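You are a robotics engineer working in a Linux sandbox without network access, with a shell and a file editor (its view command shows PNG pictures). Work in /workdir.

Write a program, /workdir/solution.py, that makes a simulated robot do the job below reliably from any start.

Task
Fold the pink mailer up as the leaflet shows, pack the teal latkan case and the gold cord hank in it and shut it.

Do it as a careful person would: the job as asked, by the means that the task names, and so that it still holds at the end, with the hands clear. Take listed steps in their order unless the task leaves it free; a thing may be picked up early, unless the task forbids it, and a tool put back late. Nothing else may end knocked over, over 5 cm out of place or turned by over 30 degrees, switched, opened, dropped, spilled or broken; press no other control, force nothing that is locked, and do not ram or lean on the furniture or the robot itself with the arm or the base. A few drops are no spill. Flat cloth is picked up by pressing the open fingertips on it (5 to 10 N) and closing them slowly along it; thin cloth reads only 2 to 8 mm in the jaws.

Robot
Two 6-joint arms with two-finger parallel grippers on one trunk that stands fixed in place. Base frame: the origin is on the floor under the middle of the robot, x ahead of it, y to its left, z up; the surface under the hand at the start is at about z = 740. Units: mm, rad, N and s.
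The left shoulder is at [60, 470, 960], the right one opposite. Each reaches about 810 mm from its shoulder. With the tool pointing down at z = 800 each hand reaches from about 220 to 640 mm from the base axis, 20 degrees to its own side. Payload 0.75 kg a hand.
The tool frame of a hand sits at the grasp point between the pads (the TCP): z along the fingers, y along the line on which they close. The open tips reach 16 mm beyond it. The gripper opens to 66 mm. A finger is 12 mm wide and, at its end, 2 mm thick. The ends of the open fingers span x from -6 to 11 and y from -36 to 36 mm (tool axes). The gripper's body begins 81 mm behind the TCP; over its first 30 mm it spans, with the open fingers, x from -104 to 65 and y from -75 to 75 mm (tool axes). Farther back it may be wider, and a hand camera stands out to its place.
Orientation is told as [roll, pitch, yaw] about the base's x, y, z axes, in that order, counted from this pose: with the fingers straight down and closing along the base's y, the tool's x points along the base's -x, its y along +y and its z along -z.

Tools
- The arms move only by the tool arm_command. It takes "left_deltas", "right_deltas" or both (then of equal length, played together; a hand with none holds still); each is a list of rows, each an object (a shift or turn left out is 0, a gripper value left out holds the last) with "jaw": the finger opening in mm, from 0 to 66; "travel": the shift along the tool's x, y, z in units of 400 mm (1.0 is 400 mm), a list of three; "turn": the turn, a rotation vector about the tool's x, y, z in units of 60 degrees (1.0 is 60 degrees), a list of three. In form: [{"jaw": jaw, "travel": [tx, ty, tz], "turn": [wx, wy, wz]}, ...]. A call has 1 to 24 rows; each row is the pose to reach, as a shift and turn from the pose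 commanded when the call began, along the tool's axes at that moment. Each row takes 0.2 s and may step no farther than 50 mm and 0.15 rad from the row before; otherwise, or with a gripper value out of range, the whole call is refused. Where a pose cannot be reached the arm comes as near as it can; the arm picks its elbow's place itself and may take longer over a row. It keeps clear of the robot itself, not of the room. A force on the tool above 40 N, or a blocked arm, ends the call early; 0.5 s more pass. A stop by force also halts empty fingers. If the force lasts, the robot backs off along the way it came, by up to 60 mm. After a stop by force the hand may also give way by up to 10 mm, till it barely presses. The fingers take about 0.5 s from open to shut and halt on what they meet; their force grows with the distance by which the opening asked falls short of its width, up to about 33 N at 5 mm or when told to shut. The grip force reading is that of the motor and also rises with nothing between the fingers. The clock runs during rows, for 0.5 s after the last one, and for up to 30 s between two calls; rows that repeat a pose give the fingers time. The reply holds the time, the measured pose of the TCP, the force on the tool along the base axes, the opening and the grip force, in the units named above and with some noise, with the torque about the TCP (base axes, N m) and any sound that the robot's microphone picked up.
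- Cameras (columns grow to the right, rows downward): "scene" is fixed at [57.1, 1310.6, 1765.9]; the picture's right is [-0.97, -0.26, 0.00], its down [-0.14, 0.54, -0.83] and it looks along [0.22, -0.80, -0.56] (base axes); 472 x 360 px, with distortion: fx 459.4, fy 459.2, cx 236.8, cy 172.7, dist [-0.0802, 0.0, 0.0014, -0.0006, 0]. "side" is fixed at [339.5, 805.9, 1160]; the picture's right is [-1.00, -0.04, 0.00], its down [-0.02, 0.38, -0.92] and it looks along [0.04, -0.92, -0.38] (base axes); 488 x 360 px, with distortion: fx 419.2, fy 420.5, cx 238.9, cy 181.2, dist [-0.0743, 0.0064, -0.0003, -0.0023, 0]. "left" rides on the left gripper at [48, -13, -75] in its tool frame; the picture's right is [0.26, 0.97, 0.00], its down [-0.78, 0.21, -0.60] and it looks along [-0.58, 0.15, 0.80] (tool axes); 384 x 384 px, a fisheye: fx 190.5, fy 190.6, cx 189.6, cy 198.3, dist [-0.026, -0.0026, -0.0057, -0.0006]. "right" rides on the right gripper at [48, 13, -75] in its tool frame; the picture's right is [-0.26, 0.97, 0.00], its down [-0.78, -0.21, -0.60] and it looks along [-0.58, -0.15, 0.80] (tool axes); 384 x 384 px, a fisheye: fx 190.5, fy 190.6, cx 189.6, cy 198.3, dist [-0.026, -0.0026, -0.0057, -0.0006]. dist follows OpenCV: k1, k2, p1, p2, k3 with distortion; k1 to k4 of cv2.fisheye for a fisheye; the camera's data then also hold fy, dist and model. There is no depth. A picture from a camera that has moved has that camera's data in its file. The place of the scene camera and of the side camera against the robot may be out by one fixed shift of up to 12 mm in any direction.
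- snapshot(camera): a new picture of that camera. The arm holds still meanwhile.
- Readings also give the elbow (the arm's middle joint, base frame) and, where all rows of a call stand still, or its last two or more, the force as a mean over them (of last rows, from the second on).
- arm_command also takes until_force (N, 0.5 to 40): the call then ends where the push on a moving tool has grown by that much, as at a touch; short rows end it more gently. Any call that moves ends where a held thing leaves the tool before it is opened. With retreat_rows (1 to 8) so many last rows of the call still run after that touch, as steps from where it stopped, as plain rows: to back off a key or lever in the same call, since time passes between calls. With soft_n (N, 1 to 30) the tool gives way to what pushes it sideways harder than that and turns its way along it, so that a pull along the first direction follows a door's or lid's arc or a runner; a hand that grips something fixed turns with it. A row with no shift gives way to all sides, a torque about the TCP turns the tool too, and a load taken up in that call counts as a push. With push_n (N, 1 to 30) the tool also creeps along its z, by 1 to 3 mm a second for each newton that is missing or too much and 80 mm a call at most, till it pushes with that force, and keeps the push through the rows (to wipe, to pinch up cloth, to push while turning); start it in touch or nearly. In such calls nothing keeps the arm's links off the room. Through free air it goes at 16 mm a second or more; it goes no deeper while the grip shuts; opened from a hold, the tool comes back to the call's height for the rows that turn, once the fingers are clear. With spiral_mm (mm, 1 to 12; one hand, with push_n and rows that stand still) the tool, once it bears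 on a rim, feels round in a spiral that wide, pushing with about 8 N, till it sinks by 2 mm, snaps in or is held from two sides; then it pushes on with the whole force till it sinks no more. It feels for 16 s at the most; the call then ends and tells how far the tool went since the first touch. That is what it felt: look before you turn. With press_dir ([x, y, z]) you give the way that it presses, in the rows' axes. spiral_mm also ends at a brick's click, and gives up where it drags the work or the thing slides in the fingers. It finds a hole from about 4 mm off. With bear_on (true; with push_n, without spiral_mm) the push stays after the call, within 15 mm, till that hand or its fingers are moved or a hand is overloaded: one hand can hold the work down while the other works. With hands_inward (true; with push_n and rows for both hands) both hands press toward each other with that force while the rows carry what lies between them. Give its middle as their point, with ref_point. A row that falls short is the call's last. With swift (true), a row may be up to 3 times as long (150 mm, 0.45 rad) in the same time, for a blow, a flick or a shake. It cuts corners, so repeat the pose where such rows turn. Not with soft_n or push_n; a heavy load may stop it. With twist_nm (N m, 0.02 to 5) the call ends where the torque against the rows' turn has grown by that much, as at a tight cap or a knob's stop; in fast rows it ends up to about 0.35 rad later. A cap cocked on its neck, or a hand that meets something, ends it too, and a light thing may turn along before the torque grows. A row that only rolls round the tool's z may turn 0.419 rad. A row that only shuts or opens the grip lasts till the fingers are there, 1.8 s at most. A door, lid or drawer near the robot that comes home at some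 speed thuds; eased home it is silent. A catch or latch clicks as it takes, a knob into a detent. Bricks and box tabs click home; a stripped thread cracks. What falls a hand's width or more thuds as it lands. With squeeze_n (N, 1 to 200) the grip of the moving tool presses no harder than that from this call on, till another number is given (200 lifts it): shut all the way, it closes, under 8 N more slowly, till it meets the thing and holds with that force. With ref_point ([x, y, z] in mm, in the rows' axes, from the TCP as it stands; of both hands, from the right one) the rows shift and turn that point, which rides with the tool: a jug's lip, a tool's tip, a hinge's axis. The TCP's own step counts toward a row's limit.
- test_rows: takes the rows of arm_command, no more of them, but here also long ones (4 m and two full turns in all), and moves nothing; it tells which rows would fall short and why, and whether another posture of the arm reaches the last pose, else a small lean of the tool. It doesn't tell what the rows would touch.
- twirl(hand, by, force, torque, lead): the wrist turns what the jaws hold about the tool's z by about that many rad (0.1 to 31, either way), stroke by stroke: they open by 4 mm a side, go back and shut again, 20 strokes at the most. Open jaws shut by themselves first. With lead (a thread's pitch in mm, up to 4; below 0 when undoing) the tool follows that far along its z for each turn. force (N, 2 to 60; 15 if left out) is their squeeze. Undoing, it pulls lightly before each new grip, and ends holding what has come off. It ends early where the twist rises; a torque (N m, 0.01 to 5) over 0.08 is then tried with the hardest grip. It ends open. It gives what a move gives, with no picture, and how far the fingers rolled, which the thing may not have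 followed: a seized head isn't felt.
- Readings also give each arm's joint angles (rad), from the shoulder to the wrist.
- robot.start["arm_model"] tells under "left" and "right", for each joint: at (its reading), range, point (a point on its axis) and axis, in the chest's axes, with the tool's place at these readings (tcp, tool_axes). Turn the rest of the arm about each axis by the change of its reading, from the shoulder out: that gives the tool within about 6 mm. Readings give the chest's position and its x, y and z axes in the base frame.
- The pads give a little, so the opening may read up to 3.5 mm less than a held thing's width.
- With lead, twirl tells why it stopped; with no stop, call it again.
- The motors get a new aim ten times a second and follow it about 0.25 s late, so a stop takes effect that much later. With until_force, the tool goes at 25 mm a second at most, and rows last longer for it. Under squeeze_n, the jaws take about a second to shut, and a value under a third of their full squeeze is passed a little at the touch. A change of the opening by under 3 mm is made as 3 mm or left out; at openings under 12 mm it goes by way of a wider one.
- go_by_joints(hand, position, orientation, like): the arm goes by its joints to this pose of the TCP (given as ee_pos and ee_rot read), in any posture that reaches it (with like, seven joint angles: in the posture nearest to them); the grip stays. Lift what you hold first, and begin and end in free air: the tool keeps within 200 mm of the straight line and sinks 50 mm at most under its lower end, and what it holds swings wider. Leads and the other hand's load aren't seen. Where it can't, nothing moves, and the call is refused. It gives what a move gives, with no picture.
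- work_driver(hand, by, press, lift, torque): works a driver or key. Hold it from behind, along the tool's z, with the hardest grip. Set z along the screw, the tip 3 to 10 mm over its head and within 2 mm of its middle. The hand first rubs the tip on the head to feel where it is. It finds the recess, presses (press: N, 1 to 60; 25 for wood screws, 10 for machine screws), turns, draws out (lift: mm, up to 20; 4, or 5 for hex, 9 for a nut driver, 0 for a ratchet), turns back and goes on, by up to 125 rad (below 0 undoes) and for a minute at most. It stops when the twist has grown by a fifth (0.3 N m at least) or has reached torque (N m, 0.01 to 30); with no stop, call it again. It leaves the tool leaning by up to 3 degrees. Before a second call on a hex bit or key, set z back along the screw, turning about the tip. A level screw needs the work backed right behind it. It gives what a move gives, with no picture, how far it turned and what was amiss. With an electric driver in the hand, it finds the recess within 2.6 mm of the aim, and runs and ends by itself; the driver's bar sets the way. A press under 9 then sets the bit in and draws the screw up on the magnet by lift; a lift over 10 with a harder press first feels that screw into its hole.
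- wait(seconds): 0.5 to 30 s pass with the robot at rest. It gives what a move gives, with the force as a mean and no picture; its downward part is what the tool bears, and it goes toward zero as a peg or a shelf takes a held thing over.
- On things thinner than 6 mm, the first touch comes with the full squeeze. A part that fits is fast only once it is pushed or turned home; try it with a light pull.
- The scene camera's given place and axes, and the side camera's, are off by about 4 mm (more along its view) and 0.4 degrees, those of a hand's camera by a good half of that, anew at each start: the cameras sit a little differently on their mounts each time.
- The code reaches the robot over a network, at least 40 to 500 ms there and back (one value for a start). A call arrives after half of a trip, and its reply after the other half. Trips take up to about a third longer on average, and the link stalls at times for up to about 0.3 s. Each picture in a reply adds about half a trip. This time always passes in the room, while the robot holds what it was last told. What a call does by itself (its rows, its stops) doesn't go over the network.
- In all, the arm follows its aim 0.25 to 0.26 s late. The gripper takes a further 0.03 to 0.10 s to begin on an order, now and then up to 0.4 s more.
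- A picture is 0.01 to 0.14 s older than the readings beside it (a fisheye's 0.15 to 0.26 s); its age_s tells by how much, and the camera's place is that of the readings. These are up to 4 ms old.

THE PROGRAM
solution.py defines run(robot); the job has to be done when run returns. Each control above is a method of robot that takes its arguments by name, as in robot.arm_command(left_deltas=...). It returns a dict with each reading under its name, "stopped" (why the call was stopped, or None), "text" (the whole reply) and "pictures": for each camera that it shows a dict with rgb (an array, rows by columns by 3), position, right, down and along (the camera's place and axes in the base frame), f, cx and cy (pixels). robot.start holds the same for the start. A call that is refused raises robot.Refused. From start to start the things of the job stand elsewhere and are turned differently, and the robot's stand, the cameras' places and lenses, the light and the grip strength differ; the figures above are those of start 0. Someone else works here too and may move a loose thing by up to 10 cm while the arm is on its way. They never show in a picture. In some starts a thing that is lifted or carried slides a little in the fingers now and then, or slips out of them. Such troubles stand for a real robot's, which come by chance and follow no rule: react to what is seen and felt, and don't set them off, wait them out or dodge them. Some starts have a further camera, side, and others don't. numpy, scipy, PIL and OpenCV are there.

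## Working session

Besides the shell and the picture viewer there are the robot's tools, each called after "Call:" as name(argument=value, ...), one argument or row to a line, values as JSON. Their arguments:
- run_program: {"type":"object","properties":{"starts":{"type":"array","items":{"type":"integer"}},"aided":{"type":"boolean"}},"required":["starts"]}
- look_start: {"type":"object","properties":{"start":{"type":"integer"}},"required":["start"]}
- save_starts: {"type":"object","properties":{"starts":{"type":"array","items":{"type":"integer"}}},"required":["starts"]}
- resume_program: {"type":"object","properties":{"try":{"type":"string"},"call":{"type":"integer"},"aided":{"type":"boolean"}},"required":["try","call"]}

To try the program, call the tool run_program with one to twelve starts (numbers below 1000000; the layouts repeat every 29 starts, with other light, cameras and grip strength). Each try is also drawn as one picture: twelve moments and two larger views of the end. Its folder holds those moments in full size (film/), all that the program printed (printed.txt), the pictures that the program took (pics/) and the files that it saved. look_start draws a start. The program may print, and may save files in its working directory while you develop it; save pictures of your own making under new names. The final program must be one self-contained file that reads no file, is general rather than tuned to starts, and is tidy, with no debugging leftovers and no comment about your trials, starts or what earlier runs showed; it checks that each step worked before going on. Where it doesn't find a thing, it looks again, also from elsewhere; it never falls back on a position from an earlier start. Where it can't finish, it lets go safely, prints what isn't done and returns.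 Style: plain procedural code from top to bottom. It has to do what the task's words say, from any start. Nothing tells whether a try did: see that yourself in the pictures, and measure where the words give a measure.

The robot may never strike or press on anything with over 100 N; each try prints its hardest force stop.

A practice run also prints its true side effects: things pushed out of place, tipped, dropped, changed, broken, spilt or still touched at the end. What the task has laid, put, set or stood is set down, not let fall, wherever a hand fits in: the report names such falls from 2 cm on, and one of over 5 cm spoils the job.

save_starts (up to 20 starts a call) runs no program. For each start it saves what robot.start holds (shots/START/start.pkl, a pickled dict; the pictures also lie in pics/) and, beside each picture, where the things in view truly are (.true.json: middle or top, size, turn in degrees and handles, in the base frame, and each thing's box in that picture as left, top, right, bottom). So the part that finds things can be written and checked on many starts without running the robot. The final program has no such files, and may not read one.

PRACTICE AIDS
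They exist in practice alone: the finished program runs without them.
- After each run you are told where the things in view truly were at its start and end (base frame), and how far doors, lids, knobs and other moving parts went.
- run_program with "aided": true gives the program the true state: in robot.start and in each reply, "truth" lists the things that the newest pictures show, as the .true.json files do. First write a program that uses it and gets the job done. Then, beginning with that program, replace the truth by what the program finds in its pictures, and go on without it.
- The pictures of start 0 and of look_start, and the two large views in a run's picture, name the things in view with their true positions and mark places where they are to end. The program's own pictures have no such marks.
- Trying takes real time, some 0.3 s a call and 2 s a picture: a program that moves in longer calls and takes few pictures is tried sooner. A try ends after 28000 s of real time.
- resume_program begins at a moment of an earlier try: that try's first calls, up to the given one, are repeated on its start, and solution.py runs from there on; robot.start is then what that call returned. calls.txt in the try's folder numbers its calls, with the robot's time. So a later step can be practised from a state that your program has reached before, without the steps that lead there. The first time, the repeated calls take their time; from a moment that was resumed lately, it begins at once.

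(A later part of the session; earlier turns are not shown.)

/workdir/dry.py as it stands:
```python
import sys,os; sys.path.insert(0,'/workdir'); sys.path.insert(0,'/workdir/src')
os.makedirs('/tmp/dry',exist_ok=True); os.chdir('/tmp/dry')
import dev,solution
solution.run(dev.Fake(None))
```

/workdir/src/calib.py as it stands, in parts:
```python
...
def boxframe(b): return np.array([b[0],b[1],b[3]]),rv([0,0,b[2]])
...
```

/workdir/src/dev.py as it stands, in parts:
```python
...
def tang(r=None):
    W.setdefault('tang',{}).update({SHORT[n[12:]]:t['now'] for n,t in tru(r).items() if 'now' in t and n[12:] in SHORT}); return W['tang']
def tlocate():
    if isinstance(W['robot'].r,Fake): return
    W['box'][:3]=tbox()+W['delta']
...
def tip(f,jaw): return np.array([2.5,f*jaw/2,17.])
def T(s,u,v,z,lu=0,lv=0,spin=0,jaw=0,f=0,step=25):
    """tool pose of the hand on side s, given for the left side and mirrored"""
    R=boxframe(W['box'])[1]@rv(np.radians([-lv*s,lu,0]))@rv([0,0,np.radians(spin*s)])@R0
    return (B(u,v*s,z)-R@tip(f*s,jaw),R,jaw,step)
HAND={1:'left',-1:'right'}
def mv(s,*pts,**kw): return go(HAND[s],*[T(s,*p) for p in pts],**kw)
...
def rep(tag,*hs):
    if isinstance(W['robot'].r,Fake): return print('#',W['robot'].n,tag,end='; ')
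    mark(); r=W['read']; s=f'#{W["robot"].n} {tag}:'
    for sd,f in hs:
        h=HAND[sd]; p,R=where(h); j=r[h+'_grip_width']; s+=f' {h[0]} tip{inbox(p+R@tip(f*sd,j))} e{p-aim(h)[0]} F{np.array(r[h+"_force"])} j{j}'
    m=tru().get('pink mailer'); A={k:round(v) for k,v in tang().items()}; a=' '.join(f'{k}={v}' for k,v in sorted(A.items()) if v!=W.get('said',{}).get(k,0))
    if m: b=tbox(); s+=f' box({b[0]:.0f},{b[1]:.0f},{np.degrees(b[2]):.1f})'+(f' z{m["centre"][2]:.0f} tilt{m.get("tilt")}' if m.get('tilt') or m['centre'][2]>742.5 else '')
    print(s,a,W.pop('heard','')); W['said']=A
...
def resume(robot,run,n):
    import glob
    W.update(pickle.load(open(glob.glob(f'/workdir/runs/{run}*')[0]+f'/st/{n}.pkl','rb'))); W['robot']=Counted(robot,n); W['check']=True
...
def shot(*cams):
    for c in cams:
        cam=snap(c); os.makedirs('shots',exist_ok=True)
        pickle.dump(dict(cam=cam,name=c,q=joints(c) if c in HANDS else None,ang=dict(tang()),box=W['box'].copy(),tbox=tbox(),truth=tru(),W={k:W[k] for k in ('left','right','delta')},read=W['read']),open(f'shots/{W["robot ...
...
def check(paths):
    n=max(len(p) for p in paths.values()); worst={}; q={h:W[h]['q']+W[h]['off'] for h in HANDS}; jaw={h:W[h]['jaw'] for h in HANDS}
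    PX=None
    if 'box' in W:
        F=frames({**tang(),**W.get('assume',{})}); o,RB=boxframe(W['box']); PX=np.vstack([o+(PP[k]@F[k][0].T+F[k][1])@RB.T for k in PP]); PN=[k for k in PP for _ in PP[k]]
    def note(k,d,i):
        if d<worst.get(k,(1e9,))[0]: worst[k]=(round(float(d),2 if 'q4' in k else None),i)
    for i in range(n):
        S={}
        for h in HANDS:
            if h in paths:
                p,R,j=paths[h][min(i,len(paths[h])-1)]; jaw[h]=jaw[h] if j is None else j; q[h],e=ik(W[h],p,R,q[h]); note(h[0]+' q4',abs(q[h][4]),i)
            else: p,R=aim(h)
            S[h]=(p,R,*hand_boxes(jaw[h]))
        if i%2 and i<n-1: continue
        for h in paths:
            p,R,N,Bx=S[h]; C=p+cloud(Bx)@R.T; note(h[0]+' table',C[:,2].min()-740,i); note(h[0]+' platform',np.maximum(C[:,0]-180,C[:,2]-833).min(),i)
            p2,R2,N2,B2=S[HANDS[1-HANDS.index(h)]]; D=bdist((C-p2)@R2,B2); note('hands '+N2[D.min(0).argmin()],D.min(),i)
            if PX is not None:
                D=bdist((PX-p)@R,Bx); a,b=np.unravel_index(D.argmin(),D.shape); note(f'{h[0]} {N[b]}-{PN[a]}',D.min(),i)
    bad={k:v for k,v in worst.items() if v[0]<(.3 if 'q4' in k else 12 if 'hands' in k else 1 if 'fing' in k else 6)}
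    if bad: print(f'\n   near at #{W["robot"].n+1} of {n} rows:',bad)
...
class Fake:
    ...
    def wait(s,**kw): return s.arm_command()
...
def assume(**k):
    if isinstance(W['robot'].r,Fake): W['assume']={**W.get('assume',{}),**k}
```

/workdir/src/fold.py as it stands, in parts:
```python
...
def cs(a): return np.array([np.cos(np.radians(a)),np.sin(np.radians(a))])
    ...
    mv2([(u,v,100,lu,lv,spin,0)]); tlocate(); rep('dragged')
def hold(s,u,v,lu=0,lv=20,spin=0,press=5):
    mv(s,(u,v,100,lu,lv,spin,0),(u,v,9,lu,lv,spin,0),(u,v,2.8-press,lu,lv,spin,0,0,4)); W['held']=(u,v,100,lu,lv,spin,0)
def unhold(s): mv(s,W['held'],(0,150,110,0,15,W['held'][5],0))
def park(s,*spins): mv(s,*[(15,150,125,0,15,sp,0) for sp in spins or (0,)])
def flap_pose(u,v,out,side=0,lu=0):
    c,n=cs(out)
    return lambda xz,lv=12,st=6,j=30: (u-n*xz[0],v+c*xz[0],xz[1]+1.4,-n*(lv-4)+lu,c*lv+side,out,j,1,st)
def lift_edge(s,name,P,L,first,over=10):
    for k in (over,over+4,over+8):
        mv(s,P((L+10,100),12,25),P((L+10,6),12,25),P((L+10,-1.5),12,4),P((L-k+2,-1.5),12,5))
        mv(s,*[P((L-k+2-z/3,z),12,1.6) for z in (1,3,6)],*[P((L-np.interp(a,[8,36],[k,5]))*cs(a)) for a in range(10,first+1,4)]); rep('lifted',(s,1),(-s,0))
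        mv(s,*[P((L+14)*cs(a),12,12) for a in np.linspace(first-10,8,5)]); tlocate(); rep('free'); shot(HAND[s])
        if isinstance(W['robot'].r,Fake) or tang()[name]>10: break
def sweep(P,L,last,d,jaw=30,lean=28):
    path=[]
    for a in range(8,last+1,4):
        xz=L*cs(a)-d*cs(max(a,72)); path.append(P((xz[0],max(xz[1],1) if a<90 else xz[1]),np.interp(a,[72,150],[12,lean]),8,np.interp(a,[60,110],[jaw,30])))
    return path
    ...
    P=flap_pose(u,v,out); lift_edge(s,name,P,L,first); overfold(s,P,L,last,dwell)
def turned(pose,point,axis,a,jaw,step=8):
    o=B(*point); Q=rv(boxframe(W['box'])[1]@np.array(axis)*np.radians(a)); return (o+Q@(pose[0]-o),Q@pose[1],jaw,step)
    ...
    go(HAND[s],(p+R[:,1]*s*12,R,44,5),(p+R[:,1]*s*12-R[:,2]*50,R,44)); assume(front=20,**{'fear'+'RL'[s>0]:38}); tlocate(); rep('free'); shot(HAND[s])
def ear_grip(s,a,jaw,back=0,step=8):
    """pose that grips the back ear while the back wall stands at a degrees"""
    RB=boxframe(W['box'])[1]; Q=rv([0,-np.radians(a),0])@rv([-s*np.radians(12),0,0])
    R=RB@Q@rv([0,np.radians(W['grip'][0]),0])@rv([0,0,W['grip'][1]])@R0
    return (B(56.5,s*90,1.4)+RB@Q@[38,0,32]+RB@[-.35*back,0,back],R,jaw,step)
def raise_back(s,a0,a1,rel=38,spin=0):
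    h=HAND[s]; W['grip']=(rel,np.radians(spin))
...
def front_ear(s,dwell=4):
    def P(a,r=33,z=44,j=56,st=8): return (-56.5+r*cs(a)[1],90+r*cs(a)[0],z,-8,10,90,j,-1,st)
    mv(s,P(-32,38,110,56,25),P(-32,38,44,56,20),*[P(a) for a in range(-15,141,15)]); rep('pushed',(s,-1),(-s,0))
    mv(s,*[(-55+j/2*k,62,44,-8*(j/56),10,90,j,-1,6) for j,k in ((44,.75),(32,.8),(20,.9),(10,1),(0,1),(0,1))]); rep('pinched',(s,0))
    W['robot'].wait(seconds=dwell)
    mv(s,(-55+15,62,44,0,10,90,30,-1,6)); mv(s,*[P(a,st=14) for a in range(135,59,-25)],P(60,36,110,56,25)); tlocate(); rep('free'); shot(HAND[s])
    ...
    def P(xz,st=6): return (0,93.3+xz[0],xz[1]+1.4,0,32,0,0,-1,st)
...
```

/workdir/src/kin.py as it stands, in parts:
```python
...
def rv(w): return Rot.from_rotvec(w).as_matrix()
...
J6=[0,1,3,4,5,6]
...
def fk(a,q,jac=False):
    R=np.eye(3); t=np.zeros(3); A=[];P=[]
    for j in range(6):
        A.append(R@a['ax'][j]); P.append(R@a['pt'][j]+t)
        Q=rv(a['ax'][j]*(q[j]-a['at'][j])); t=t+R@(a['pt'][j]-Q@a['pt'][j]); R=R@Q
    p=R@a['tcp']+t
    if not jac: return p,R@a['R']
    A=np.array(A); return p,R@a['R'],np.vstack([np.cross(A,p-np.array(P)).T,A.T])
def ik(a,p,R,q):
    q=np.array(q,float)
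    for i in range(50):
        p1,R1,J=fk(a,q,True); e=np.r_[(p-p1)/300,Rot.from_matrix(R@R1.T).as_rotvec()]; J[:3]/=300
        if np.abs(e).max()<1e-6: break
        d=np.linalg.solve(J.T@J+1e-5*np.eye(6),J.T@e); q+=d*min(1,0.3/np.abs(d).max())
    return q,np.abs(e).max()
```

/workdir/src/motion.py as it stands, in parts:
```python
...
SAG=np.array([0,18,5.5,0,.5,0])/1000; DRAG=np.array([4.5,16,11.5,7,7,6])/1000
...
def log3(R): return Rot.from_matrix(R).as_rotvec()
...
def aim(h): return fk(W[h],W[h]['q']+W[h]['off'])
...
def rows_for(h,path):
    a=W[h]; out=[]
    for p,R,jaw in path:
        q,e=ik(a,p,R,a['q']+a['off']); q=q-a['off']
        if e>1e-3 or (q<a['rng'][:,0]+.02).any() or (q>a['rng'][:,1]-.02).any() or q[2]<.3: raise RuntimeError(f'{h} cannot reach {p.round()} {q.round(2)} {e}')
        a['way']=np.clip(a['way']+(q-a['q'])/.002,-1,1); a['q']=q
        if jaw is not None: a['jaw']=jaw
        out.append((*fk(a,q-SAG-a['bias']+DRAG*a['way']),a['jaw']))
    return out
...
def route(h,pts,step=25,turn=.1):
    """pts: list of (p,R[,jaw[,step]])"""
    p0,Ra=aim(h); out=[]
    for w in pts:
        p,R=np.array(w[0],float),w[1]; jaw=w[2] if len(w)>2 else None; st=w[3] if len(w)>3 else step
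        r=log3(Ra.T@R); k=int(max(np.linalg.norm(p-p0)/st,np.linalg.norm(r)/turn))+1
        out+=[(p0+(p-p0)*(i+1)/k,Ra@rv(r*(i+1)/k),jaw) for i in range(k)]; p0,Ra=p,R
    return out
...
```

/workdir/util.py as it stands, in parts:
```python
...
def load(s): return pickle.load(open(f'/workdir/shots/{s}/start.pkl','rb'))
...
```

View /workdir/v/m.png

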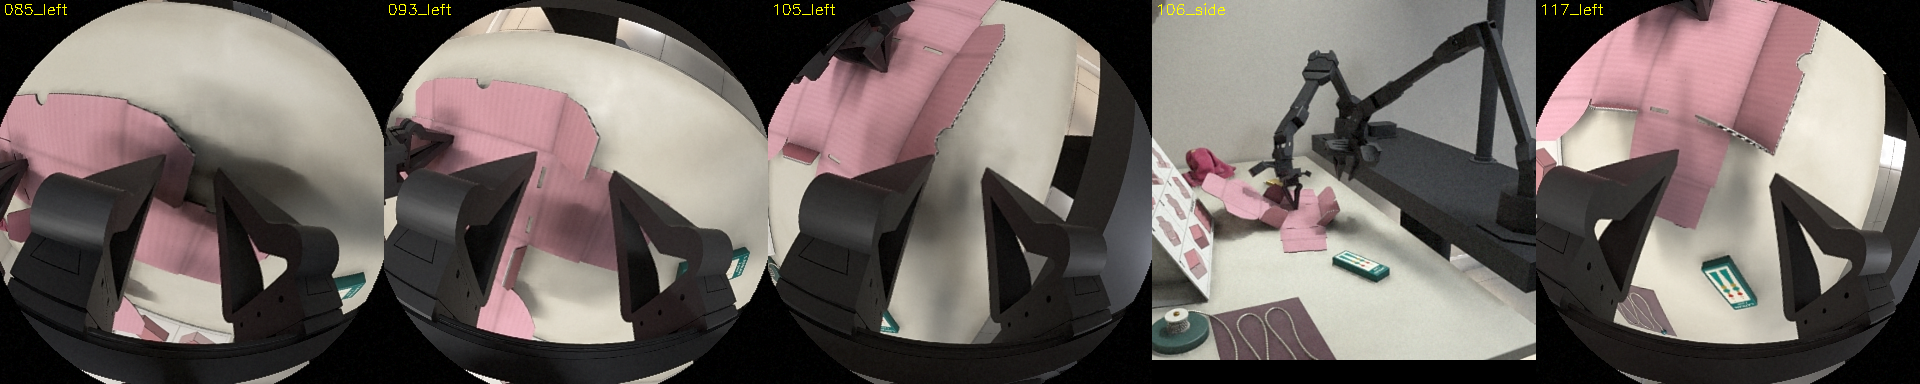

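```bash
cd /workdir && python3 - <<'E'
s=open('src/fold.py').read()
a=s.index('def hold'); b=s.index('def unhold')
new='''def hold(s,u,v,lu=0,lv=20,spin=0,force=18):
    press=8
    mv(s,(u,v,100,lu,lv,spin,0),(u,v,9,lu,lv,spin,0),(u,v,2.8-press,lu,lv,spin,0,0,4)); W['held']=(u,v,100,lu,lv,spin,0)
    for i in range(2):
        f=W['read'][HAND[s]+'_force'][2]
        if f>force-2 or isinstance(W['robot'].r,Fake): break
        press=min(press+(force-f)/1.8,22); mv(s,(u,v,2.8-press,lu,lv,spin,0,0,4))
    rep('hold',(s,0))
'''
open('src/fold.py','w').write(s[:a]+new+s[b:])
E
cat > solution.py <<'E'
import sys; sys.path.insert(0,'/workdir/src')
from fold import *
def run(robot):
    resume(robot,'021',69)
    park(1,0,90); hold(-1,17,37,3,20,force=26); P=flap_pose(-56.5,42,90,18)
    mv(1,P((76,100),12,25,66),P((76,9),12,25,66))
    path=sweep(P,62,184,17,66,18)
    for a,b in ((0,14),(14,22),(22,30),(30,45)):
        mv(1,*path[a:b:2],path[b-1]); rep('sweep',(1,1),(-1,0))
    robot.wait(seconds=8); W['robot'].n+=1
    mv(1,*[p[:-1]+(14,) for p in path[:16:-4]],P((66)*cs(65),12,14),P((37,100),12,25)); tlocate(); rep('free'); shot('left','side'); assume(front=92)
    mv(-1,W['held']); hold(-1,18,30,5); front_ear(1); assume(fearL=92); unhold(-1); park(1,0); park(-1,0,90)
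    hold(1,18,30,5); front_ear(-1); assume(fearR=92); unhold(1); park(-1,0); shot('left','right','side')
E
sed -i 's/    robot.wait(seconds=8); W\[.robot.\].n+=1/    W["robot"].wait(seconds=8)/' solution.py; cat runs/021_start18/calls.txt | sed -n 64,74p | cut -c1-100; python3 dry.py | grep near
```

```text
64 160.1 s arm_command
65 164.5 s arm_command
66 167.2 s arm_command
67 169.4 s arm_command
68 169.8 s snapshot
69 173.0 s arm_command
70 178.0 s arm_command
71 181.6 s arm_command
72 184.8 s arm_command
73 189.2 s arm_command
74 193.1 s arm_command
   near at #76 of 9 rows: {'hands rail': (10, 6)}
```

```bash
cd /workdir && sed -i "s/resume(robot,'021',69)/resume(robot,'021',68)/" solution.py
```

```text
(no output)
```

Call:
resume_program(
  try="021_start18",
  call=68,
  aided=true,
)

```text
start 18: the program ran to its end; ended at 284 s after 41 calls; force stops 0; side effects: none; picture: runs/022_start18/film.png
truly, at the start (base frame, mm): pink mailer middle [314.0, 49.0, 741.0], turned -91.0 degrees; teal latkan case middle [396.0, 345.0, 749.0], turned 25.0 degrees; pink mailer inside top [318.0, 49.0, 743.0], turned -91.0 degrees; gold cord hank middle [410.0, -287.0, 748.0], turned -156.0 degrees; pink mailer left back ear middle [404.0, 162.0, 741.0], turned to 0.0 degrees (shut 90.0, open 0.0); pink mailer left outer wall middle [317.0, 174.0, 741.0], turned to -0.0 degrees (shut 90.0, open 0.0); pink mailer left wall top middle [318.0, 209.0, 741.0], turned to 0.0 degrees (shut 90.0, open 0.0); pink mailer left inner wall middle [319.0, 243.0, 741.0], turned to 0.0 degrees (shut 90.0, open 0.0); pink mailer left lid wing middle [492.0, 150.0, 741.0], turned to 0.0 degrees (shut 90.0, open 0.0); pink mailer back wall middle [402.0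, 47.0, 741.0], turned to -0.0 degrees (shut 90.0, open 0.0); pink mailer left front ear middle [231.0, 166.0, 741.0], turned to -0.0 degrees (shut 90.0, open 0.0); pink mailer lid middle [489.0, 45.0, 741.0], turned to -0.0 degrees (shut 90.0, open 0.0); pink mailer right outer wall middle [311.0, -76.0, 741.0], turned to -0.0 degrees (shut 90.0, open 0.0); pink mailer right wall top middle [310.0, -111.0, 741.0], turned to 0.0 degrees (shut 90.0, open 0.0); pink mailer right front ear middle [225.0, -64.0, 741.0], turned to -0.0 degrees (shut 90.0, open 0.0); pink mailer right inner wall middle [309.0, -145.0, 741.0], turned to 0.0 degrees (shut 90.0, open 0.0)
truly, at the end (base frame, mm): pink mailer middle [439.0, -7.0, 742.0], turned -94.0 degrees; teal latkan case middle [396.0, 345.0, 749.0], turned 25.0 degrees; pink mailer inside top [443.0, -7.0, 743.0], turned -94.0 degrees; gold cord hank middle [410.0, -287.0, 748.0], turned -156.0 degrees; pink mailer left wall top middle [451.0, 153.0, 742.0], turned to 0.2 degrees (shut 90.0, open 0.0); pink mailer left front ear middle [383.0, 108.0, 774.0], turned to 35.8 degrees (shut 90.0, open 0.0); pink mailer left outer wall middle [448.0, 118.0, 742.0], turned to 0.0 degrees (shut 90.0, open 0.0); pink mailer left back ear middle [515.0, 77.0, 778.0], turned to 91.6 degrees (shut 90.0, open 0.0); pink mailer left inner wall middle [453.0, 187.0, 742.0], turned to 0.0 degrees (shut 90.0, open 0.0); pink mailer right back ear middle [502.0, -105.0, 778.0], turned to 83.3 degrees (shut 90.0, open 0.0); pink mailer right wall top middle [427.0, -166.0, 742.0], turned to 0.1 degrees (shut 90.0, open 0.0); pink mailer right inner wall middle [425.0, -200.0, 742.0], turned to 0.0 degrees (shut 90.0, open 0.0); pink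 mailer right outer wall middle [430.0, -132.0, 742.0], turned to 0.0 degrees (shut 90.0, open 0.0); pink mailer right front ear middle [356.0, -116.0, 765.0], turned to 1.3 degrees (shut 90.0, open 0.0); pink mailer right lid wing middle [590.0, -124.0, 801.0], turned to 0.0 degrees (shut 90.0, open 0.0); pink mailer left lid wing middle [605.0, 86.0, 801.0], turned to 0.0 degrees (shut 90.0, open 0.0)
truly, parts that move: pink mailer left back ear turns from 90 (shut) to 0 (open) degrees: 0 at the start, 0 to 91.6 on the way, 91.6 at the end; pink mailer left outer wall turns from 90 (shut) to 0 (open) degrees: -0 at the start, -0 to 0.2 on the way, 0 at the end; pink mailer left wall top turns from 90 (shut) to 0 (open) degrees: 0 at the start, 0 to 0.2 on the way, 0.2 at the end; pink mailer left inner wall turns from 90 (shut) to 0 (open) degrees: 0 at the start, 0 to 0 on the way, 0 at the end; pink mailer left lid wing turns from 90 (shut) to 0 (open) degrees: 0 at the start, 0 to 0 on the way, 0 at the end; pink mailer back wall turns from 90 (shut) to 0 (open) degrees: -0 at the start, -0 to 30.5 on the way, 30.4 at the end; pink mailer left front ear turns from 90 (shut) to 0 (open) degrees: -0 at the start, -0 to 75.7 on the way, 35.8 at the end; pink mailer lid turns from 90 (shut) to 0 (open) degrees: -0 at the start, -0.4 to -0 on the way, -0.4 at the end

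   near at #71 of 3 rows: {'r d405-bearR': (3, 2)}

   near at #72 of 2 rows: {'r d405-bearR': (2, 1)}
#72 hold: r tip[ 25.5 -30.    2.5] e[ 8.3  6.4 20.2] F[-7.8 -9.  20.2] j0.0 box(392,6,-1.2)  
#74 sweep: l tip[-90.   43.9  31.7] e[-7.3  1.1 -7.5] F[-6.2  3.6 -1.3] j66.0 r tip[ 27.8 -28.    3.2] e[10.4  8.3 20.9] F[-4.8 -6.  17.2] j0.0 box(394,8,-1.7) front=44 
#75 sweep: l tip[-59.3  41.3  41.7] e[-3.9 -1.  -4.7] F[-5.7  5.   0.8] j43.5 r tip[ 29.4 -28.2   2.7] e[12.   8.1 20.5] F[-2.6 -4.8 17.1] j0.0 box(398,9,-2.8) front=74 
#76 sweep: l tip[-39.   38.5  39. ] e[-7.  -3.6  0.3] F[-10.2   6.1   6.4] j30.9 r tip[ 30.6 -28.8   2.3] e[13.1  7.4 20. ] F[ 0.  -2.  15.7] j0.0 box(400,9,-4.6) front=94 

   near at #77 of 9 rows: {'hands rail': (10, 8), 'l fing-front': (-4, 8)}
#77 sweep: l tip[-22.2  35.2   3.3] e[-9.8 -6.8  5. ] F[-14.7  10.7  13.7] j31.2 r tip[ 38.1 -32.5   3. ] e[20.4  3.6 20.7] F[ 3.8 -3.2 13.6] j0.0 box(419,6,-12.4) front=71 

   near at #79 of 12 rows: {'hands rail': (10, 0)}
#79 free: box(420,6,-12.7) front=50 

   near at #85 of 1 rows: {'r rail-bearR': (5, 0)}
#85 hold: r tip[ 23.4 -23.6   3.4] e[ 6.3  4.8 13.8] F[-7.  -6.8 15.3] j0.0 box(422,12,-13.9) front=49 
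#87 pushed: l tip[-32.3  74.1  42.6] e[ 2.4  7.4 -1.1] F[-3.6 11.   4.6] j56.4 r tip[ 31.5 -25.8   3.4] e[13.6  0.9 13.7] F[-1.1 -8.  12.7] j0.0 box(428,0,-1.9) fearL=43 front=62 
#88 pinched: l tip[-57.   66.8  39.3] e[-0.8  5.  -4.7] F[-6.5  7.8  0.5] j3.6 box(434,-4,-1.1) fearL=29 front=91 
#91 free: box(434,-3,-1.9) fearL=36 front=52 
#97 hold: l tip[20.9 23.8  4.1] e[ 2.6 -5.9 12.7] F[-4.9  8.9 17. ] j0.0 box(435,-12,-1.8) front=51 
#99 pushed: r tip[-34.6 -67.   42.4] e[-1.3 -0.2 -1.5] F[-3.  -4.4  0.1] j55.8 l tip[26.7 26.1  4. ] e[ 8.3 -3.7 12.6] F[-1.8  5.4 10.7] j0.0 box(441,-6,-6.1) fearR=1 front=52 
#100 pinched: r tip[-53.5 -63.7  42.1] e[ 1.4 -1.7 -1.9] F[-2.6 -3.3 -0.2] j2.4 box(441,-8,-5.0) front=87 
#103 free: box(442,-9,-4.4) front=52
```

```bash
cd /workdir && cat > an9.py <<'E'
import sys,glob,pickle; sys.path.insert(0,'src')
from kin import *
np.set_printoptions(precision=2,suppress=True,linewidth=200)
for h in ('left','right'):
    E=[];Tq=[]
    for f in glob.glob('runs/0[12][0-9]_start18/st/*.pkl'):
        W=pickle.load(open(f,'rb')); r=W['read']; a=W[h]
        if 'cmd' not in a or h+'_moment' not in r: continue
        q=np.array(r[h+'_joint angles'])[J6]; qc,e=ik(a,*a['cmd'],q); p,R,J=fk(a,q,True)
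        if np.abs(qc-q).max()>.2: continue
        E.append(q-qc); Tq.append(J.T@np.r_[r[h+'_force'],np.array(r[h+'_moment'])*1000]/1000)
    E=np.array(E);Tq=np.array(Tq); print(h,len(E))
    for j in range(6):
        A=np.c_[Tq[:,j],np.ones(len(E))]; c=np.linalg.lstsq(A,E[:,j],rcond=None)[0]; res=E[:,j]-A@c
        print(j,'mrad/Nm',c[0]*1000,'off',c[1]*1000,'res',res.std()*1000,'sd',E[:,j].std()*1000,'tau sd',Tq[:,j].std())
E
python3 an9.py
```

```text
left 527
0 mrad/Nm 6.32582721818632 off 0.2950534183317738 res 3.1733114652142165 sd 6.616146414165228 tau sd 0.9177409213176433
1 mrad/Nm 6.788005313691238 off 25.237644317740617 res 12.105265124830906 sd 22.454978519973782 tau sd 2.7861877977515896
2 mrad/Nm 4.7967119964415925 off 7.108233220093676 res 4.840272482629024 sd 8.625630462257671 tau sd 1.4884271216567844
3 mrad/Nm 11.586795413705843 off -0.6473778051971133 res 5.0551173564310865 sd 5.953072120666248 tau sd 0.27134500967040737
4 mrad/Nm 3.7525368493491835 off 1.4144376507867493 res 6.176482194342825 sd 6.889909264020463 tau sd 0.8136313215657625
5 mrad/Nm 34.16817131419813 off 0.031140518257108292 res 5.598640353443832 sd 5.7519149627389154 tau sd 0.03860307741304419
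right 527
0 mrad/Nm 6.032135652486397 off -0.2540579987227887 res 2.9860554944868953 sd 5.810035541894015 tau sd 0.8262368684052819
1 mrad/Nm 6.121087138574763 off 24.261912722509287 res 11.684465358918942 sd 21.70720805429439 tau sd 2.9887103022960626
2 mrad/Nm 4.616314844867573 off 7.248479024215121 res 4.694250645688016 sd 8.758288417684833 tau sd 1.6017162348893548
3 mrad/Nm 10.180503437443408 off -0.9559849397819025 res 4.206296559679922 sd 4.964542192745536 tau sd 0.25902413539688846
4 mrad/Nm 2.439522377329114 off 2.267766258054407 res 6.5176851716664155 sd 6.832227842215732 tau sd 0.8399901562581321
5 mrad/Nm 24.587606925596262 off 0.9821026442191001 res 5.479251994851488 sd 5.558621975896938 tau sd 0.038067520671203135
```

```bash
cd /workdir && cat > an9.py <<'E'
import sys,glob,pickle; sys.path.insert(0,'src')
from kin import *
np.set_printoptions(precision=2,suppress=True,linewidth=200)
E=[];Tq=[];G=[];WY=[]
for h in ('left','right'):
    for f in glob.glob('runs/0[12][0-9]_start18/st/*.pkl'):
        W=pickle.load(open(f,'rb')); r=W['read']; a=W[h]
        if 'cmd' not in a or h+'_moment' not in r: continue
        q=np.array(r[h+'_joint angles'])[J6]; qc,e=ik(a,*a['cmd'],q); p,R,J=fk(a,q,True)
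        if np.abs(qc-q).max()>.2: continue
        E.append(q-qc); Tq.append(J.T@np.r_[r[h+'_force'],np.array(r[h+'_moment'])*1000]/1000); WY.append(a['way'])
        g=[]
        for P in (np.array(r[h+'_elbow']),p-200*R[:,2],p-100*R[:,2]): g.append(J.T@np.r_[0,0,-1,np.cross(P-p,[0,0,-1])]/1000)
        G.append(np.array(g).T)
E=np.array(E);Tq=np.array(Tq);G=np.array(G);WY=np.array(WY)
for j in range(6):
  for wy in (0,1):
    A=np.c_[Tq[:,j],np.ones(len(E)),G[:,j]*(j>0),WY[:,j]*wy]; c=np.linalg.lstsq(A,E[:,j],rcond=None)[0]; res=E[:,j]-A@c
    print(j,c*1000,'res',(res.std()*1000).round(1),'med',(np.median(np.abs(res))*1000).round(1))
for n in (70,71,72,74,75,76,77):
    W=pickle.load(open(glob.glob('runs/022*')[0]+f'/st/{n}.pkl','rb')); r=W['read']; h='right'; a=W[h]
    q=np.array(r[h+'_joint angles'])[J6]; qc,e=ik(a,*a['cmd'],q); p,R,J=fk(a,q,True)
    print(n,(q-qc)*1000,J.T@np.r_[r[h+'_force'],np.array(r[h+'_moment'])*1000]/1000,r[h+'_force'],r[h+'_moment'])
E
python3 an9.py
```

```text
0 [6.22 0.05 0.   0.   0.   0.  ] res 3.1 med 2.0
0 [ 5.84 -0.01  0.    0.    0.   -1.24] res 2.9 med 2.0
1 [   4.75  -23.32 -417.15  119.03  171.55    0.  ] res 9.6 med 4.3
1 [  3.7    0.31  45.53 -54.84  80.62 -15.52] res 6.0 med 2.6
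2 [  4.82  -3.98 -78.67 -16.68  59.43   0.  ] res 4.7 med 2.9
2 [   3.51    4.3  -141.1    30.14  -19.12   -3.9 ] res 3.9 med 2.3
3 [   11.07     0.58  -356.56 -3983.08    86.21     0.  ] res 4.6 med 3.1
3 [   13.13     0.66  -195.51 -2379.01    64.78    -1.64] res 4.4 med 2.9
4 [    2.59     9.56    44.59 -9938.77   110.42     0.  ] res 6.1 med 4.2
4 [    3.44    -1.55    -7.28 -7329.89     6.86    -4.51] res 4.7 med 2.9
5 [   28.19    -0.95   -37.7   8741.26 53850.48     0.  ] res 5.5 med 3.9
5 [   31.27    -1.04   -22.01  3471.48 46400.09    -1.78] res 5.2 med 3.6
70 [ -0.63 -11.54   5.24  -2.46  11.87   3.36] [ 0.31 -4.42 -0.58  0.18  1.07 -0.  ] [-4.5, -4.6, 10.8] [-0.15, 0.04, 0.03]
71 [ -2.63 -20.6    6.22   6.54  15.18  -0.18] [ 0.16 -7.82 -1.45  0.41  1.54 -0.  ] [-6.6, -7.6, 18.3] [-0.09, 0.13, 0.06]
72 [ -2.63 -26.89   2.76   7.95  17.25  -0.38] [ 0.15 -8.57 -1.41  0.45  1.77  0.02] [-7.8, -9.0, 20.2] [-0.06, 0.12, 0.03]
74 [ -2.63 -24.89  -2.24   9.95  10.25  -0.37] [-0.1  -7.91 -2.21  0.49  0.95  0.02] [-4.8, -6.0, 17.2] [-0.01, 0.06, 0.0]
75 [ -4.63 -22.89  -4.24   9.95   7.25  -0.37] [-0.6  -8.37 -3.08  0.51  0.44  0.02] [-2.6, -4.8, 17.1] [0.02, 0.07, 0.01]
76 [ -6.63 -21.89  -4.24   9.95   5.25  -0.37] [-0.71 -8.38 -4.07  0.59 -0.24  0.01] [0.0, -2.0, 15.7] [0.02, 0.04, 0.01]
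77 [-18.63 -21.89  -7.24   2.95   0.25  -2.37] [-2.81 -7.69 -4.24  0.14 -0.88  0.03] [3.8, -3.2, 13.6] [0.03, -0.01, -0.04]
```

```bash
cd /workdir && python3 - <<'E'
s=open('src/motion.py').read()
s=s.replace("W={};","SOFT=np.array([6,3.7,3.6,13,5,31])/1e6\nW={};")
s=s.replace("for p,R,jaw in path:","for p,R,jaw,F in path:")
s=s.replace("a['way']=np.clip(a['way']+(q-a['q'])/.002,-1,1); a['q']=q",
"bend=SOFT*(F@fk(a,q,True)[2][:3]); a['way']=np.clip(a['way']+(q+bend-a['q']-a.get('bend',0))/.002,-1,1); a.update(q=q,bend=bend,push=F)")
s=s.replace("q-SAG-a['bias']+DRAG","q+bend-SAG-a['bias']+DRAG")
s=s.replace("p0,Ra=aim(h); out=[]","p0,Ra=aim(h); out=[]; F0=W[h].get('push',np.zeros(3))")
s=s.replace("r=log3(Ra.T@R); k=int(max(np.linalg.norm(p-p0)/st,np.linalg.norm(r)/turn))+1","F=w[4] if len(w)>4 else np.zeros(3)\n        r=log3(Ra.T@R); k=int(max(np.linalg.norm(p-p0)/st,np.linalg.norm(r)/turn,np.linalg.norm(F-F0)/6))+1")
s=s.replace("Ra@rv(r*(i+1)/k),jaw) for i in range(k)]; p0,Ra=p,R","Ra@rv(r*(i+1)/k),jaw,F0+(F-F0)*(i+1)/k) for i in range(k)]; p0,Ra,F0=p,R,F")
open('src/motion.py','w').write(s)
s=open('src/dev.py').read()
s=s.replace("f=0,step=25):","f=0,step=25,push=(0,0,0)):").replace("R,jaw,step)\nHAND","R,jaw,step,boxframe(W['box'])[1]@(np.array(push)*[1,s,1]))\nHAND")
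s=s.replace("p,R,j=paths[h][min(i,len(paths[h])-1)]","p,R,j=paths[h][min(i,len(paths[h])-1)][:3]")
open('src/dev.py','w').write(s)
s=open('src/fold.py').read()
a=s.index('def hold'); b=s.index('def unhold')
new='''def hold(s,u,v,lu=0,lv=20,spin=0,push=(0,0,-16)):
    mv(s,(u,v,100,lu,lv,spin,0),(u,v,9,lu,lv,spin,0),(u,v,2.8,lu,lv,spin,0,0,4),(u,v,2.8,lu,lv,spin,0,0,4,push)); W['held']=(u,v,100,lu,lv,spin,0)
    rep('hold',(s,0))
'''
s=s[:a]+new+s[b:]
s=s.replace("def unhold(s): mv(s,W['held'],","def unhold(s): mv(s,W['held'][:2]+(5,)+W['held'][3:],W['held'],")
s=s.replace("lambda xz,lv=12,st=6,j=30: (u-n*xz[0],v+c*xz[0],xz[1]+1.4,-n*(lv-4)+lu,c*lv+side,out,j,1,st)","lambda xz,lv=12,st=6,j=30,F=(0,0): (u-n*xz[0],v+c*xz[0],xz[1]+1.4,-n*(lv-4)+lu,c*lv+side,out,j,1,st,(-n*F[0],c*F[0],F[1]))")
s=s.replace("def sweep(P,L,last,d,jaw=30,lean=28):","def sweep(P,L,last,d,jaw=30,lean=28,force=2):")
s=s.replace("np.interp(a,[60,110],[jaw,30])))","np.interp(a,[60,110],[jaw,30]),force*np.interp(a,[15,40,90,180],[0,.6,1,1.6])*cs(a+90)))")
s=s.replace("p[:-1]+(14,) for p in","p[:8]+(14,) for p in")
open('src/fold.py','w').write(s)
E
cat > solution.py <<'E'
import sys; sys.path.insert(0,'/workdir/src')
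from fold import *
def run(robot):
    resume(robot,'021',68)
    park(1,0,90); hold(-1,17,37,0,20,0,(-4,0,-22)); P=flap_pose(-56.5,42,90,18)
    mv(1,P((76,100),12,25,66),P((76,9),12,25,66))
    path=sweep(P,62,176,21,66,18,5)
    for a,b in ((0,14),(14,22),(22,30),(30,43)):
        mv(1,*path[a:b:2],path[b-1]); rep('sweep',(1,1),(-1,0))
    W["robot"].wait(seconds=8)
    mv(1,*[p[:8]+(14,) for p in path[:16:-4]],P((66)*cs(65),12,14),P((37,100),12,25)); tlocate(); rep('free'); shot('left','side'); assume(front=92)
    if tang()['front']<70 and not isinstance(robot,Fake): return
    unhold(-1); hold(-1,18,30,5); front_ear(1); assume(fearL=92); unhold(-1); park(1,0); park(-1,0,90)
    hold(1,18,30,5); front_ear(-1); assume(fearR=92); unhold(1); park(-1,0); shot('left','right','side')
E
python3 dry.py | grep near
```

```text
   near at #75 of 8 rows: {'hands rail': (10, 4)}
   near at #77 of 13 rows: {'hands rail': (10, 2)}
```

Call:
resume_program(
  try="021_start18",
  call=68,
  aided=true,
)

```text
start 18: the program ran to its end; ended at 202 s after 11 calls; force stops 1, the hardest at 40 N; side effects: none; picture: runs/023_start18/film.png
truly, at the start (base frame, mm): pink mailer middle [314.0, 49.0, 741.0], turned -91.0 degrees; teal latkan case middle [396.0, 345.0, 749.0], turned 25.0 degrees; pink mailer inside top [318.0, 49.0, 743.0], turned -91.0 degrees; gold cord hank middle [410.0, -287.0, 748.0], turned -156.0 degrees; pink mailer left back ear middle [404.0, 162.0, 741.0], turned to 0.0 degrees (shut 90.0, open 0.0); pink mailer left outer wall middle [317.0, 174.0, 741.0], turned to -0.0 degrees (shut 90.0, open 0.0); pink mailer left wall top middle [318.0, 209.0, 741.0], turned to 0.0 degrees (shut 90.0, open 0.0); pink mailer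 left inner wall middle [319.0, 243.0, 741.0], turned to 0.0 degrees (shut 90.0, open 0.0); pink mailer left lid wing middle [492.0, 150.0, 741.0], turned to 0.0 degrees (shut 90.0, open 0.0); pink mailer back wall middle [402.0, 47.0, 741.0], turned to -0.0 degrees (shut 90.0, open 0.0); pink mailer left front ear middle [231.0, 166.0, 741.0], turned to -0.0 degrees (shut 90.0, open 0.0); pink mailer lid middle [489.0, 45.0, 741.0], turned to -0.0 degrees (shut 90.0, open 0.0); pink mailer right outer wall middle [311.0, -76.0, 741.0], turned to -0.0 degrees (shut 90.0, open 0.0); pink mailer right wall top middle [310.0, -111.0, 741.0], turned to 0.0 degrees (shut 90.0, open 0.0); pink mailer right front ear middle [225.0, -64.0, 741.0], turned to -0.0 degrees (shut 90.0, open 0.0); pink mailer right inner wall middle [309.0, -145.0, 741.0], turned to 0.0 degrees (shut 90.0, open 0.0)
truly, at the end (base frame, mm): pink mailer middle [409.0, -8.0, 742.0], turned -105.0 degrees; teal latkan case middle [396.0, 345.0, 749.0], turned 25.0 degrees; pink mailer inside top [413.0, -9.0, 743.0], turned -105.0 degrees; gold cord hank middle [410.0, -287.0, 748.0], turned -156.0 degrees; pink mailer right back ear middle [453.0, -116.0, 778.0], turned to 83.2 degrees (shut 90.0, open 0.0); pink mailer right outer wall middle [377.0, -129.0, 742.0], turned to 0.2 degrees (shut 90.0, open 0.0); pink mailer back wall middle [490.0, -29.0, 757.0], turned to 30.2 degrees (shut 90.0, open 0.0); pink mailer front wall middle [335.0, 11.0, 766.0], turned to 51.6 degrees (shut 90.0, open 0.0); pink mailer right front ear middle [307.0, -100.0, 765.0], turned to 0.3 degrees (shut 90.0, open 0.0); pink mailer right wall top middle [369.0, -163.0, 742.0], turned to 0.1 degrees (shut 90.0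, open 0.0); pink mailer left front ear middle [376.0, 113.0, 776.0], turned to 41.8 degrees (shut 90.0, open 0.0); pink mailer right inner wall middle [360.0, -196.0, 742.0], turned to 0.0 degrees (shut 90.0, open 0.0); pink mailer left back ear middle [499.0, 61.0, 778.0], turned to 91.6 degrees (shut 90.0, open 0.0); pink mailer lid middle [562.0, -48.0, 801.0], turned to -0.3 degrees (shut 90.0, open 0.0); pink mailer right lid wing middle [536.0, -150.0, 801.0], turned to 0.0 degrees (shut 90.0, open 0.0); pink mailer left outer wall middle [440.0, 113.0, 742.0], turned to 0.0 degrees (shut 90.0, open 0.0)
truly, parts that move: pink mailer left back ear turns from 90 (shut) to 0 (open) degrees: 0 at the start, 0 to 91.6 on the way, 91.6 at the end; pink mailer left outer wall turns from 90 (shut) to 0 (open) degrees: -0 at the start, -0 to 0.1 on the way, 0 at the end; pink mailer left wall top turns from 90 (shut) to 0 (open) degrees: 0 at the start, 0 to 0.8 on the way, 0.8 at the end; pink mailer left inner wall turns from 90 (shut) to 0 (open) degrees: 0 at the start, 0 to 0 on the way, 0 at the end; pink mailer left lid wing turns from 90 (shut) to 0 (open) degrees: 0 at the start, 0 to 0 on the way, 0 at the end; pink mailer back wall turns from 90 (shut) to 0 (open) degrees: -0 at the start, -0 to 30.3 on the way, 30.2 at the end; pink mailer left front ear turns from 90 (shut) to 0 (open) degrees: -0 at the start, -0 to 42.2 on the way, 41.8 at the end; pink mailer lid turns from 90 (shut) to 0 (open) degrees: -0 at the start, -0.3 to -0 on the way, -0.3 at the end
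#70 hold: r tip[ 18.9 -39.8   2.8] e[ 1.8 -2.7  0. ] F[11.   2.8 28.1] j0.0 box(385,-2,-0.6)  
#72 sweep: l tip[-82.4  39.9  34.7] e[-1.3 -2.2 -0.5] F[-5.2  1.4 -1.4] j66.0 r tip[ 18.9 -39.6   2.5] e[ 1.8 -2.6 -0.3] F[10.7  4.6 25.9] j0.0 box(384,-2,-0.8) front=63 
#73 sweep: l tip[-56.2  40.9  41.8] e[-0.5 -1.  -0.6] F[-11.6   3.6   2.2] j44.1 r tip[ 18.5 -40.    1.9] e[ 1.4 -3.  -0.8] F[11.3  3.9 24.2] j0.0 box(384,-2,-0.8) front=94 
#74 sweep: l tip[-40.9  39.9  35.8] e[-6.  -2.2  0.6] F[-15.7   9.1  11.1] j32.4 r tip[ 22.8 -43.9   2.4] e[ 5.6 -6.8 -0.3] F[11.8  0.4 27.3] j0.0 box(395,-5,-7.3) topL=1 

   near at #75 of 8 rows: {'hands rail': (10, 4), 'l fing-front': (-7, 6)}
#75 sweep: l tip[-33.9  38.4   1.9] e[-16.4  -4.1  -2.2] F[-21.1  16.3  24. ] j32.7 r tip[ 24.  -45.5   2.8] e[ 6.8 -8.4  0.1] F[12.8 -0.7 26. ] j0.0 box(403,-6,-11.8) front=74 

   near at #77 of 13 rows: {'hands rail': (10, 2)}
#77 free: box(408,-8,-14.6) front=52
```

```bash
cd /workdir && python3 - <<'E'
s=open('src/fold.py').read()
a=s.index('def lift_edge'); b=s.index('def sweep')
new='''def lift_edge(s,name,P,L,first,N=7,jaw=30):
    for k in (1,1.3,1.6):
        mv(s,P((L+10,100),12,25,jaw),P((L+10,6),12,25,jaw),P((L+10,-1.4),12,4,jaw,(0,-2)),P((L-2,-1.4),12,5,jaw,(-3,-2)),P((L-2,-1.4),12,5,jaw,(-N*k,-1))); rep('push',(s,1),(-s,0))
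        mv(s,*[P((L-2)*cs(a)-[0,1.4],12,8,jaw,-N*k*np.interp(a,[10,45],[1,.5])*cs(a)+N/6*cs(a+90)) for a in (1,2.5,4,6,8,*range(11,first+1,4))]); rep('lifted',(s,1),(-s,0))
        mv(s,*[P((L+14)*cs(a),12,12,jaw) for a in np.linspace(first-10,8,5)]); tlocate(); rep('free'); shot(HAND[s])
        if isinstance(W['robot'].r,Fake) or tang()[name]>10: break
'''
s=s[:a]+new+s[b:]
a=s.index('def turned'); b=s.index('def ear_grip'); s=s[:a]+s[b:]
open('src/fold.py','w').write(s)
E
cat > solution.py <<'E'
import sys; sys.path.insert(0,'/workdir/src')
from fold import *
def run(robot):
    resume(robot,'019',56)
    park(1,0,90); hold(-1,17,20,0,17,0,(-6,0,-22)); P=flap_pose(-56.5,32,90,0)
    lift_edge(1,'front',P,62,47,12,66); assume(front=18)
    if tang()['front']<10 and not isinstance(robot,Fake): return
    mv(-1,(17,20,10,0,17,0,0)); mv(-1,(17,37,10,0,20,0,0),(17,37,2.8,0,20,0,0,0,4),(17,37,2.8,0,20,0,0,0,4,(-4,0,-22)))
    P=flap_pose(-56.5,42,90,18)
    path=sweep(P,62,176,21,66,18,5)
    for a,b in ((0,14),(14,22),(22,30),(30,43)):
        mv(1,*path[a:b:2],path[b-1]); rep('sweep',(1,1),(-1,0))
    W["robot"].wait(seconds=8)
    mv(1,*[p[:8]+(14,) for p in path[:16:-4]],P((66)*cs(65),12,14),P((37,100),12,25)); tlocate(); rep('free'); shot('left','side'); assume(front=92)
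    if tang()['front']<70 and not isinstance(robot,Fake): return
    unhold(-1); hold(-1,18,30,5); front_ear(1); assume(fearL=92); unhold(-1); park(1,0); park(-1,0,90)
    hold(1,18,30,5); front_ear(-1); assume(fearR=92); unhold(1); park(-1,0); shot('left','right','side')
E
python3 dry.py | grep near
```

```text
   near at #59 of 18 rows: {'l platform': (5, 12)}
   near at #60 of 15 rows: {'hands rail': (3, 14)}
   near at #68 of 8 rows: {'hands rail': (10, 4)}
   near at #70 of 13 rows: {'hands rail': (10, 2)}
```

```bash
cd /workdir && sed -i "s/hold(-1,17,20,0,17/hold(-1,17,26,0,17/; s/mv(-1,(17,20,10/mv(-1,(17,26,10/" solution.py
```

```text
(no output)
```

Call:
resume_program(
  try="019_start18",
  call=56,
  aided=true,
)

```text
start 18: the program crashed; ended at 174 s after 12 calls; force stops 1, the hardest at 41 N; side effects: order box is still touched; order box front is still touched; picture: runs/024_start18/film.png
truly, at the start (base frame, mm): pink mailer middle [314.0, 49.0, 741.0], turned -91.0 degrees; teal latkan case middle [396.0, 345.0, 749.0], turned 25.0 degrees; pink mailer inside top [318.0, 49.0, 743.0], turned -91.0 degrees; gold cord hank middle [410.0, -287.0, 748.0], turned -156.0 degrees; pink mailer left back ear middle [404.0, 162.0, 741.0], turned to 0.0 degrees (shut 90.0, open 0.0); pink mailer left outer wall middle [317.0, 174.0, 741.0], turned to -0.0 degrees (shut 90.0, open 0.0); pink mailer left wall top middle [318.0, 209.0, 741.0], turned to 0.0 degrees (shut 90.0, open 0.0); pink mailer left inner wall middle [319.0, 243.0, 741.0], turned to 0.0 degrees (shut 90.0, open 0.0); pink mailer left lid wing middle [492.0, 150.0, 741.0], turned to 0.0 degrees (shut 90.0, open 0.0); pink mailer back wall middle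 [402.0, 47.0, 741.0], turned to -0.0 degrees (shut 90.0, open 0.0); pink mailer left front ear middle [231.0, 166.0, 741.0], turned to -0.0 degrees (shut 90.0, open 0.0); pink mailer lid middle [489.0, 45.0, 741.0], turned to -0.0 degrees (shut 90.0, open 0.0); pink mailer right outer wall middle [311.0, -76.0, 741.0], turned to -0.0 degrees (shut 90.0, open 0.0); pink mailer right wall top middle [310.0, -111.0, 741.0], turned to 0.0 degrees (shut 90.0, open 0.0); pink mailer right front ear middle [225.0, -64.0, 741.0], turned to -0.0 degrees (shut 90.0, open 0.0); pink mailer right inner wall middle [309.0, -145.0, 741.0], turned to 0.0 degrees (shut 90.0, open 0.0)
truly, at the end (base frame, mm): pink mailer middle [378.0, -1.0, 741.0], turned -93.0 degrees; teal latkan case middle [396.0, 345.0, 749.0], turned 25.0 degrees; pink mailer inside top [382.0, -2.0, 743.0], turned -93.0 degrees; gold cord hank middle [410.0, -287.0, 748.0], turned -156.0 degrees; pink mailer front wall middle [348.0, 0.0, 758.0], turned to 147.3 degrees (shut 90.0, open 0.0); pink mailer left front ear middle [345.0, 112.0, 768.0], turned to -30.2 degrees (shut 90.0, open 0.0); pink mailer right back ear middle [443.0, -98.0, 778.0], turned to 82.9 degrees (shut 90.0, open 0.0); pink mailer back wall middle [462.0, -5.0, 758.0], turned to 30.5 degrees (shut 90.0, open 0.0); pink mailer right outer wall middle [372.0, -126.0, 742.0], turned to 0.4 degrees (shut 90.0, open 0.0); pink mailer left outer wall middle [384.0, 123.0, 742.0], turned to 0.3 degrees (shut 90.0, open 0.0); pink mailer right front ear middle [335.0, -111.0, 768.0], turned to -30.2 degrees (shut 90.0, open 0.0); pink mailer left back ear middle [452.0, 84.0, 778.0], turned to 91.6 degrees (shut 90.0, open 0.0); pink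 mailer left wall top middle [386.0, 158.0, 742.0], turned to 0.1 degrees (shut 90.0, open 0.0); pink mailer right wall top middle [370.0, -161.0, 742.0], turned to 0.1 degrees (shut 90.0, open 0.0); pink mailer left inner wall middle [387.0, 192.0, 742.0], turned to 0.0 degrees (shut 90.0, open 0.0); pink mailer lid middle [536.0, -9.0, 801.0], turned to -0.2 degrees (shut 90.0, open 0.0)
truly, parts that move: pink mailer left back ear turns from 90 (shut) to 0 (open) degrees: 0 at the start, 0 to 91.6 on the way, 91.6 at the end; pink mailer left outer wall turns from 90 (shut) to 0 (open) degrees: -0 at the start, -0 to 0.3 on the way, 0.3 at the end; pink mailer left wall top turns from 90 (shut) to 0 (open) degrees: 0 at the start, 0 to 0.1 on the way, 0.1 at the end; pink mailer left inner wall turns from 90 (shut) to 0 (open) degrees: 0 at the start, 0 to 0 on the way, 0 at the end; pink mailer left lid wing turns from 90 (shut) to 0 (open) degrees: 0 at the start, 0 to 0 on the way, 0 at the end; pink mailer back wall turns from 90 (shut) to 0 (open) degrees: -0 at the start, -0 to 30.5 on the way, 30.5 at the end; pink mailer left front ear turns from 90 (shut) to 0 (open) degrees: -0 at the start, -30.8 to 0.1 on the way, -30.2 at the end; pink mailer lid turns from 90 (shut) to 0 (open) degrees: -0 at the start, -0.2 to -0 on the way, -0.2 at the end
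#58 hold: r tip[ 15.5 -26.5   3.1] e[-1.5 -0.4  0.3] F[10.6  4.1 29.6] j0.0 box(377,4,-1.3) back=30 

   near at #59 of 18 rows: {'l platform': (5, 12)}
#59 push: l tip[-117.5   33.2    1.6] e[-1.   0.4  1.7] F[-17.2   8.6  -0.3] j66.0 r tip[ 15.  -26.6   2. ] e[-2.1 -0.6 -0.8] F[11.6  3.6 28.3] j0.0 box(377,4,-1.3) front=1 

   near at #60 of 15 rows: {'hands rail': (3, 12)}
#60 lifted: l tip[-107.4   33.3   35.3] e[-9.5  0.8 -9.2] F[-11.3   2.   -0.9] j66.0 r tip[ 15.8 -27.4   2.6] e[-1.3 -1.3 -0.2] F[12.1  3.9 25.8] j0.0 box(378,3,-1.7) front=34 

   near at #61 of 6 rows: {'hands rail': (11, 0)}
#61 free: box(378,3,-1.7) front=12 
#65 sweep: l tip[-82.1  38.9  37.8] e[-1.  -3.   2.5] F[-5.1 -0.9 -1.8] j66.0 r tip[ 17.9 -38.9   2.6] e[ 0.9 -1.9 -0.2] F[ 8.6  2.3 29.8] j0.0 box(376,-0,-2.2) front=64 
#66 sweep: l tip[-53.   40.2  43.8] e[ 2.1 -1.7  1.4] F[-7.6  3.4  2.2] j43.2 r tip[ 17.9 -38.9   2.6] e[ 0.9 -1.9 -0.2] F[ 9.3  4.4 25.7] j0.0 box(376,-0,-2.5) front=99 
#67 sweep: l tip[-32.1  40.5  36. ] e[ 1.3 -1.4  0.6] F[-5.3  1.6  3.3] j30.0 r tip[ 17.9 -38.9   2.6] e[ 0.9 -1.9 -0.2] F[10.6  4.2 25.2] j0.0 box(376,-0,-2.5) front=130 

   near at #68 of 8 rows: {'hands rail': (10, 4)}
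STOPPED stopped in row 7 (left hand): the force on the tool passed its limit at 41 N (the readings are from after the stop); the commanded pose is now the measured one
Traceback (most recent call last):
  File "solution.py", line 12, in run
    mv(1,*path[a:b:2],path[b-1]); rep('sweep',(1,1),(-1,0))
    ~~^^^^^^^^^^^^^^^^^^^^^^^^^^
  File "/workdir/src/dev.py", line 32, in mv
    def mv(s,*pts,**kw): return go(HAND[s],*[T(s,*p) for p in pts],**kw)
                                ~~^^^^^^^^^^^^^^^^^^^^^^^^^^^^^^^^^^^^^^
  File "/workdir/src/motion.py", line 63, in go
    def go(h,*pts,step=25,**kw): return play({h:route(h,pts,step)},**kw)
                                        ~~~~^^^^^^^^^^^^^^^^^^^^^^^^^^^^
  File "/workdir/src/motion.py", line 52, in play
    raise Stopped(r['stopped'])
motion.Stopped: stopped in row 7 (left hand): the force on the tool passed its limit at 41 N (the readings are from after the stop); the commanded pose is now the measured one
```

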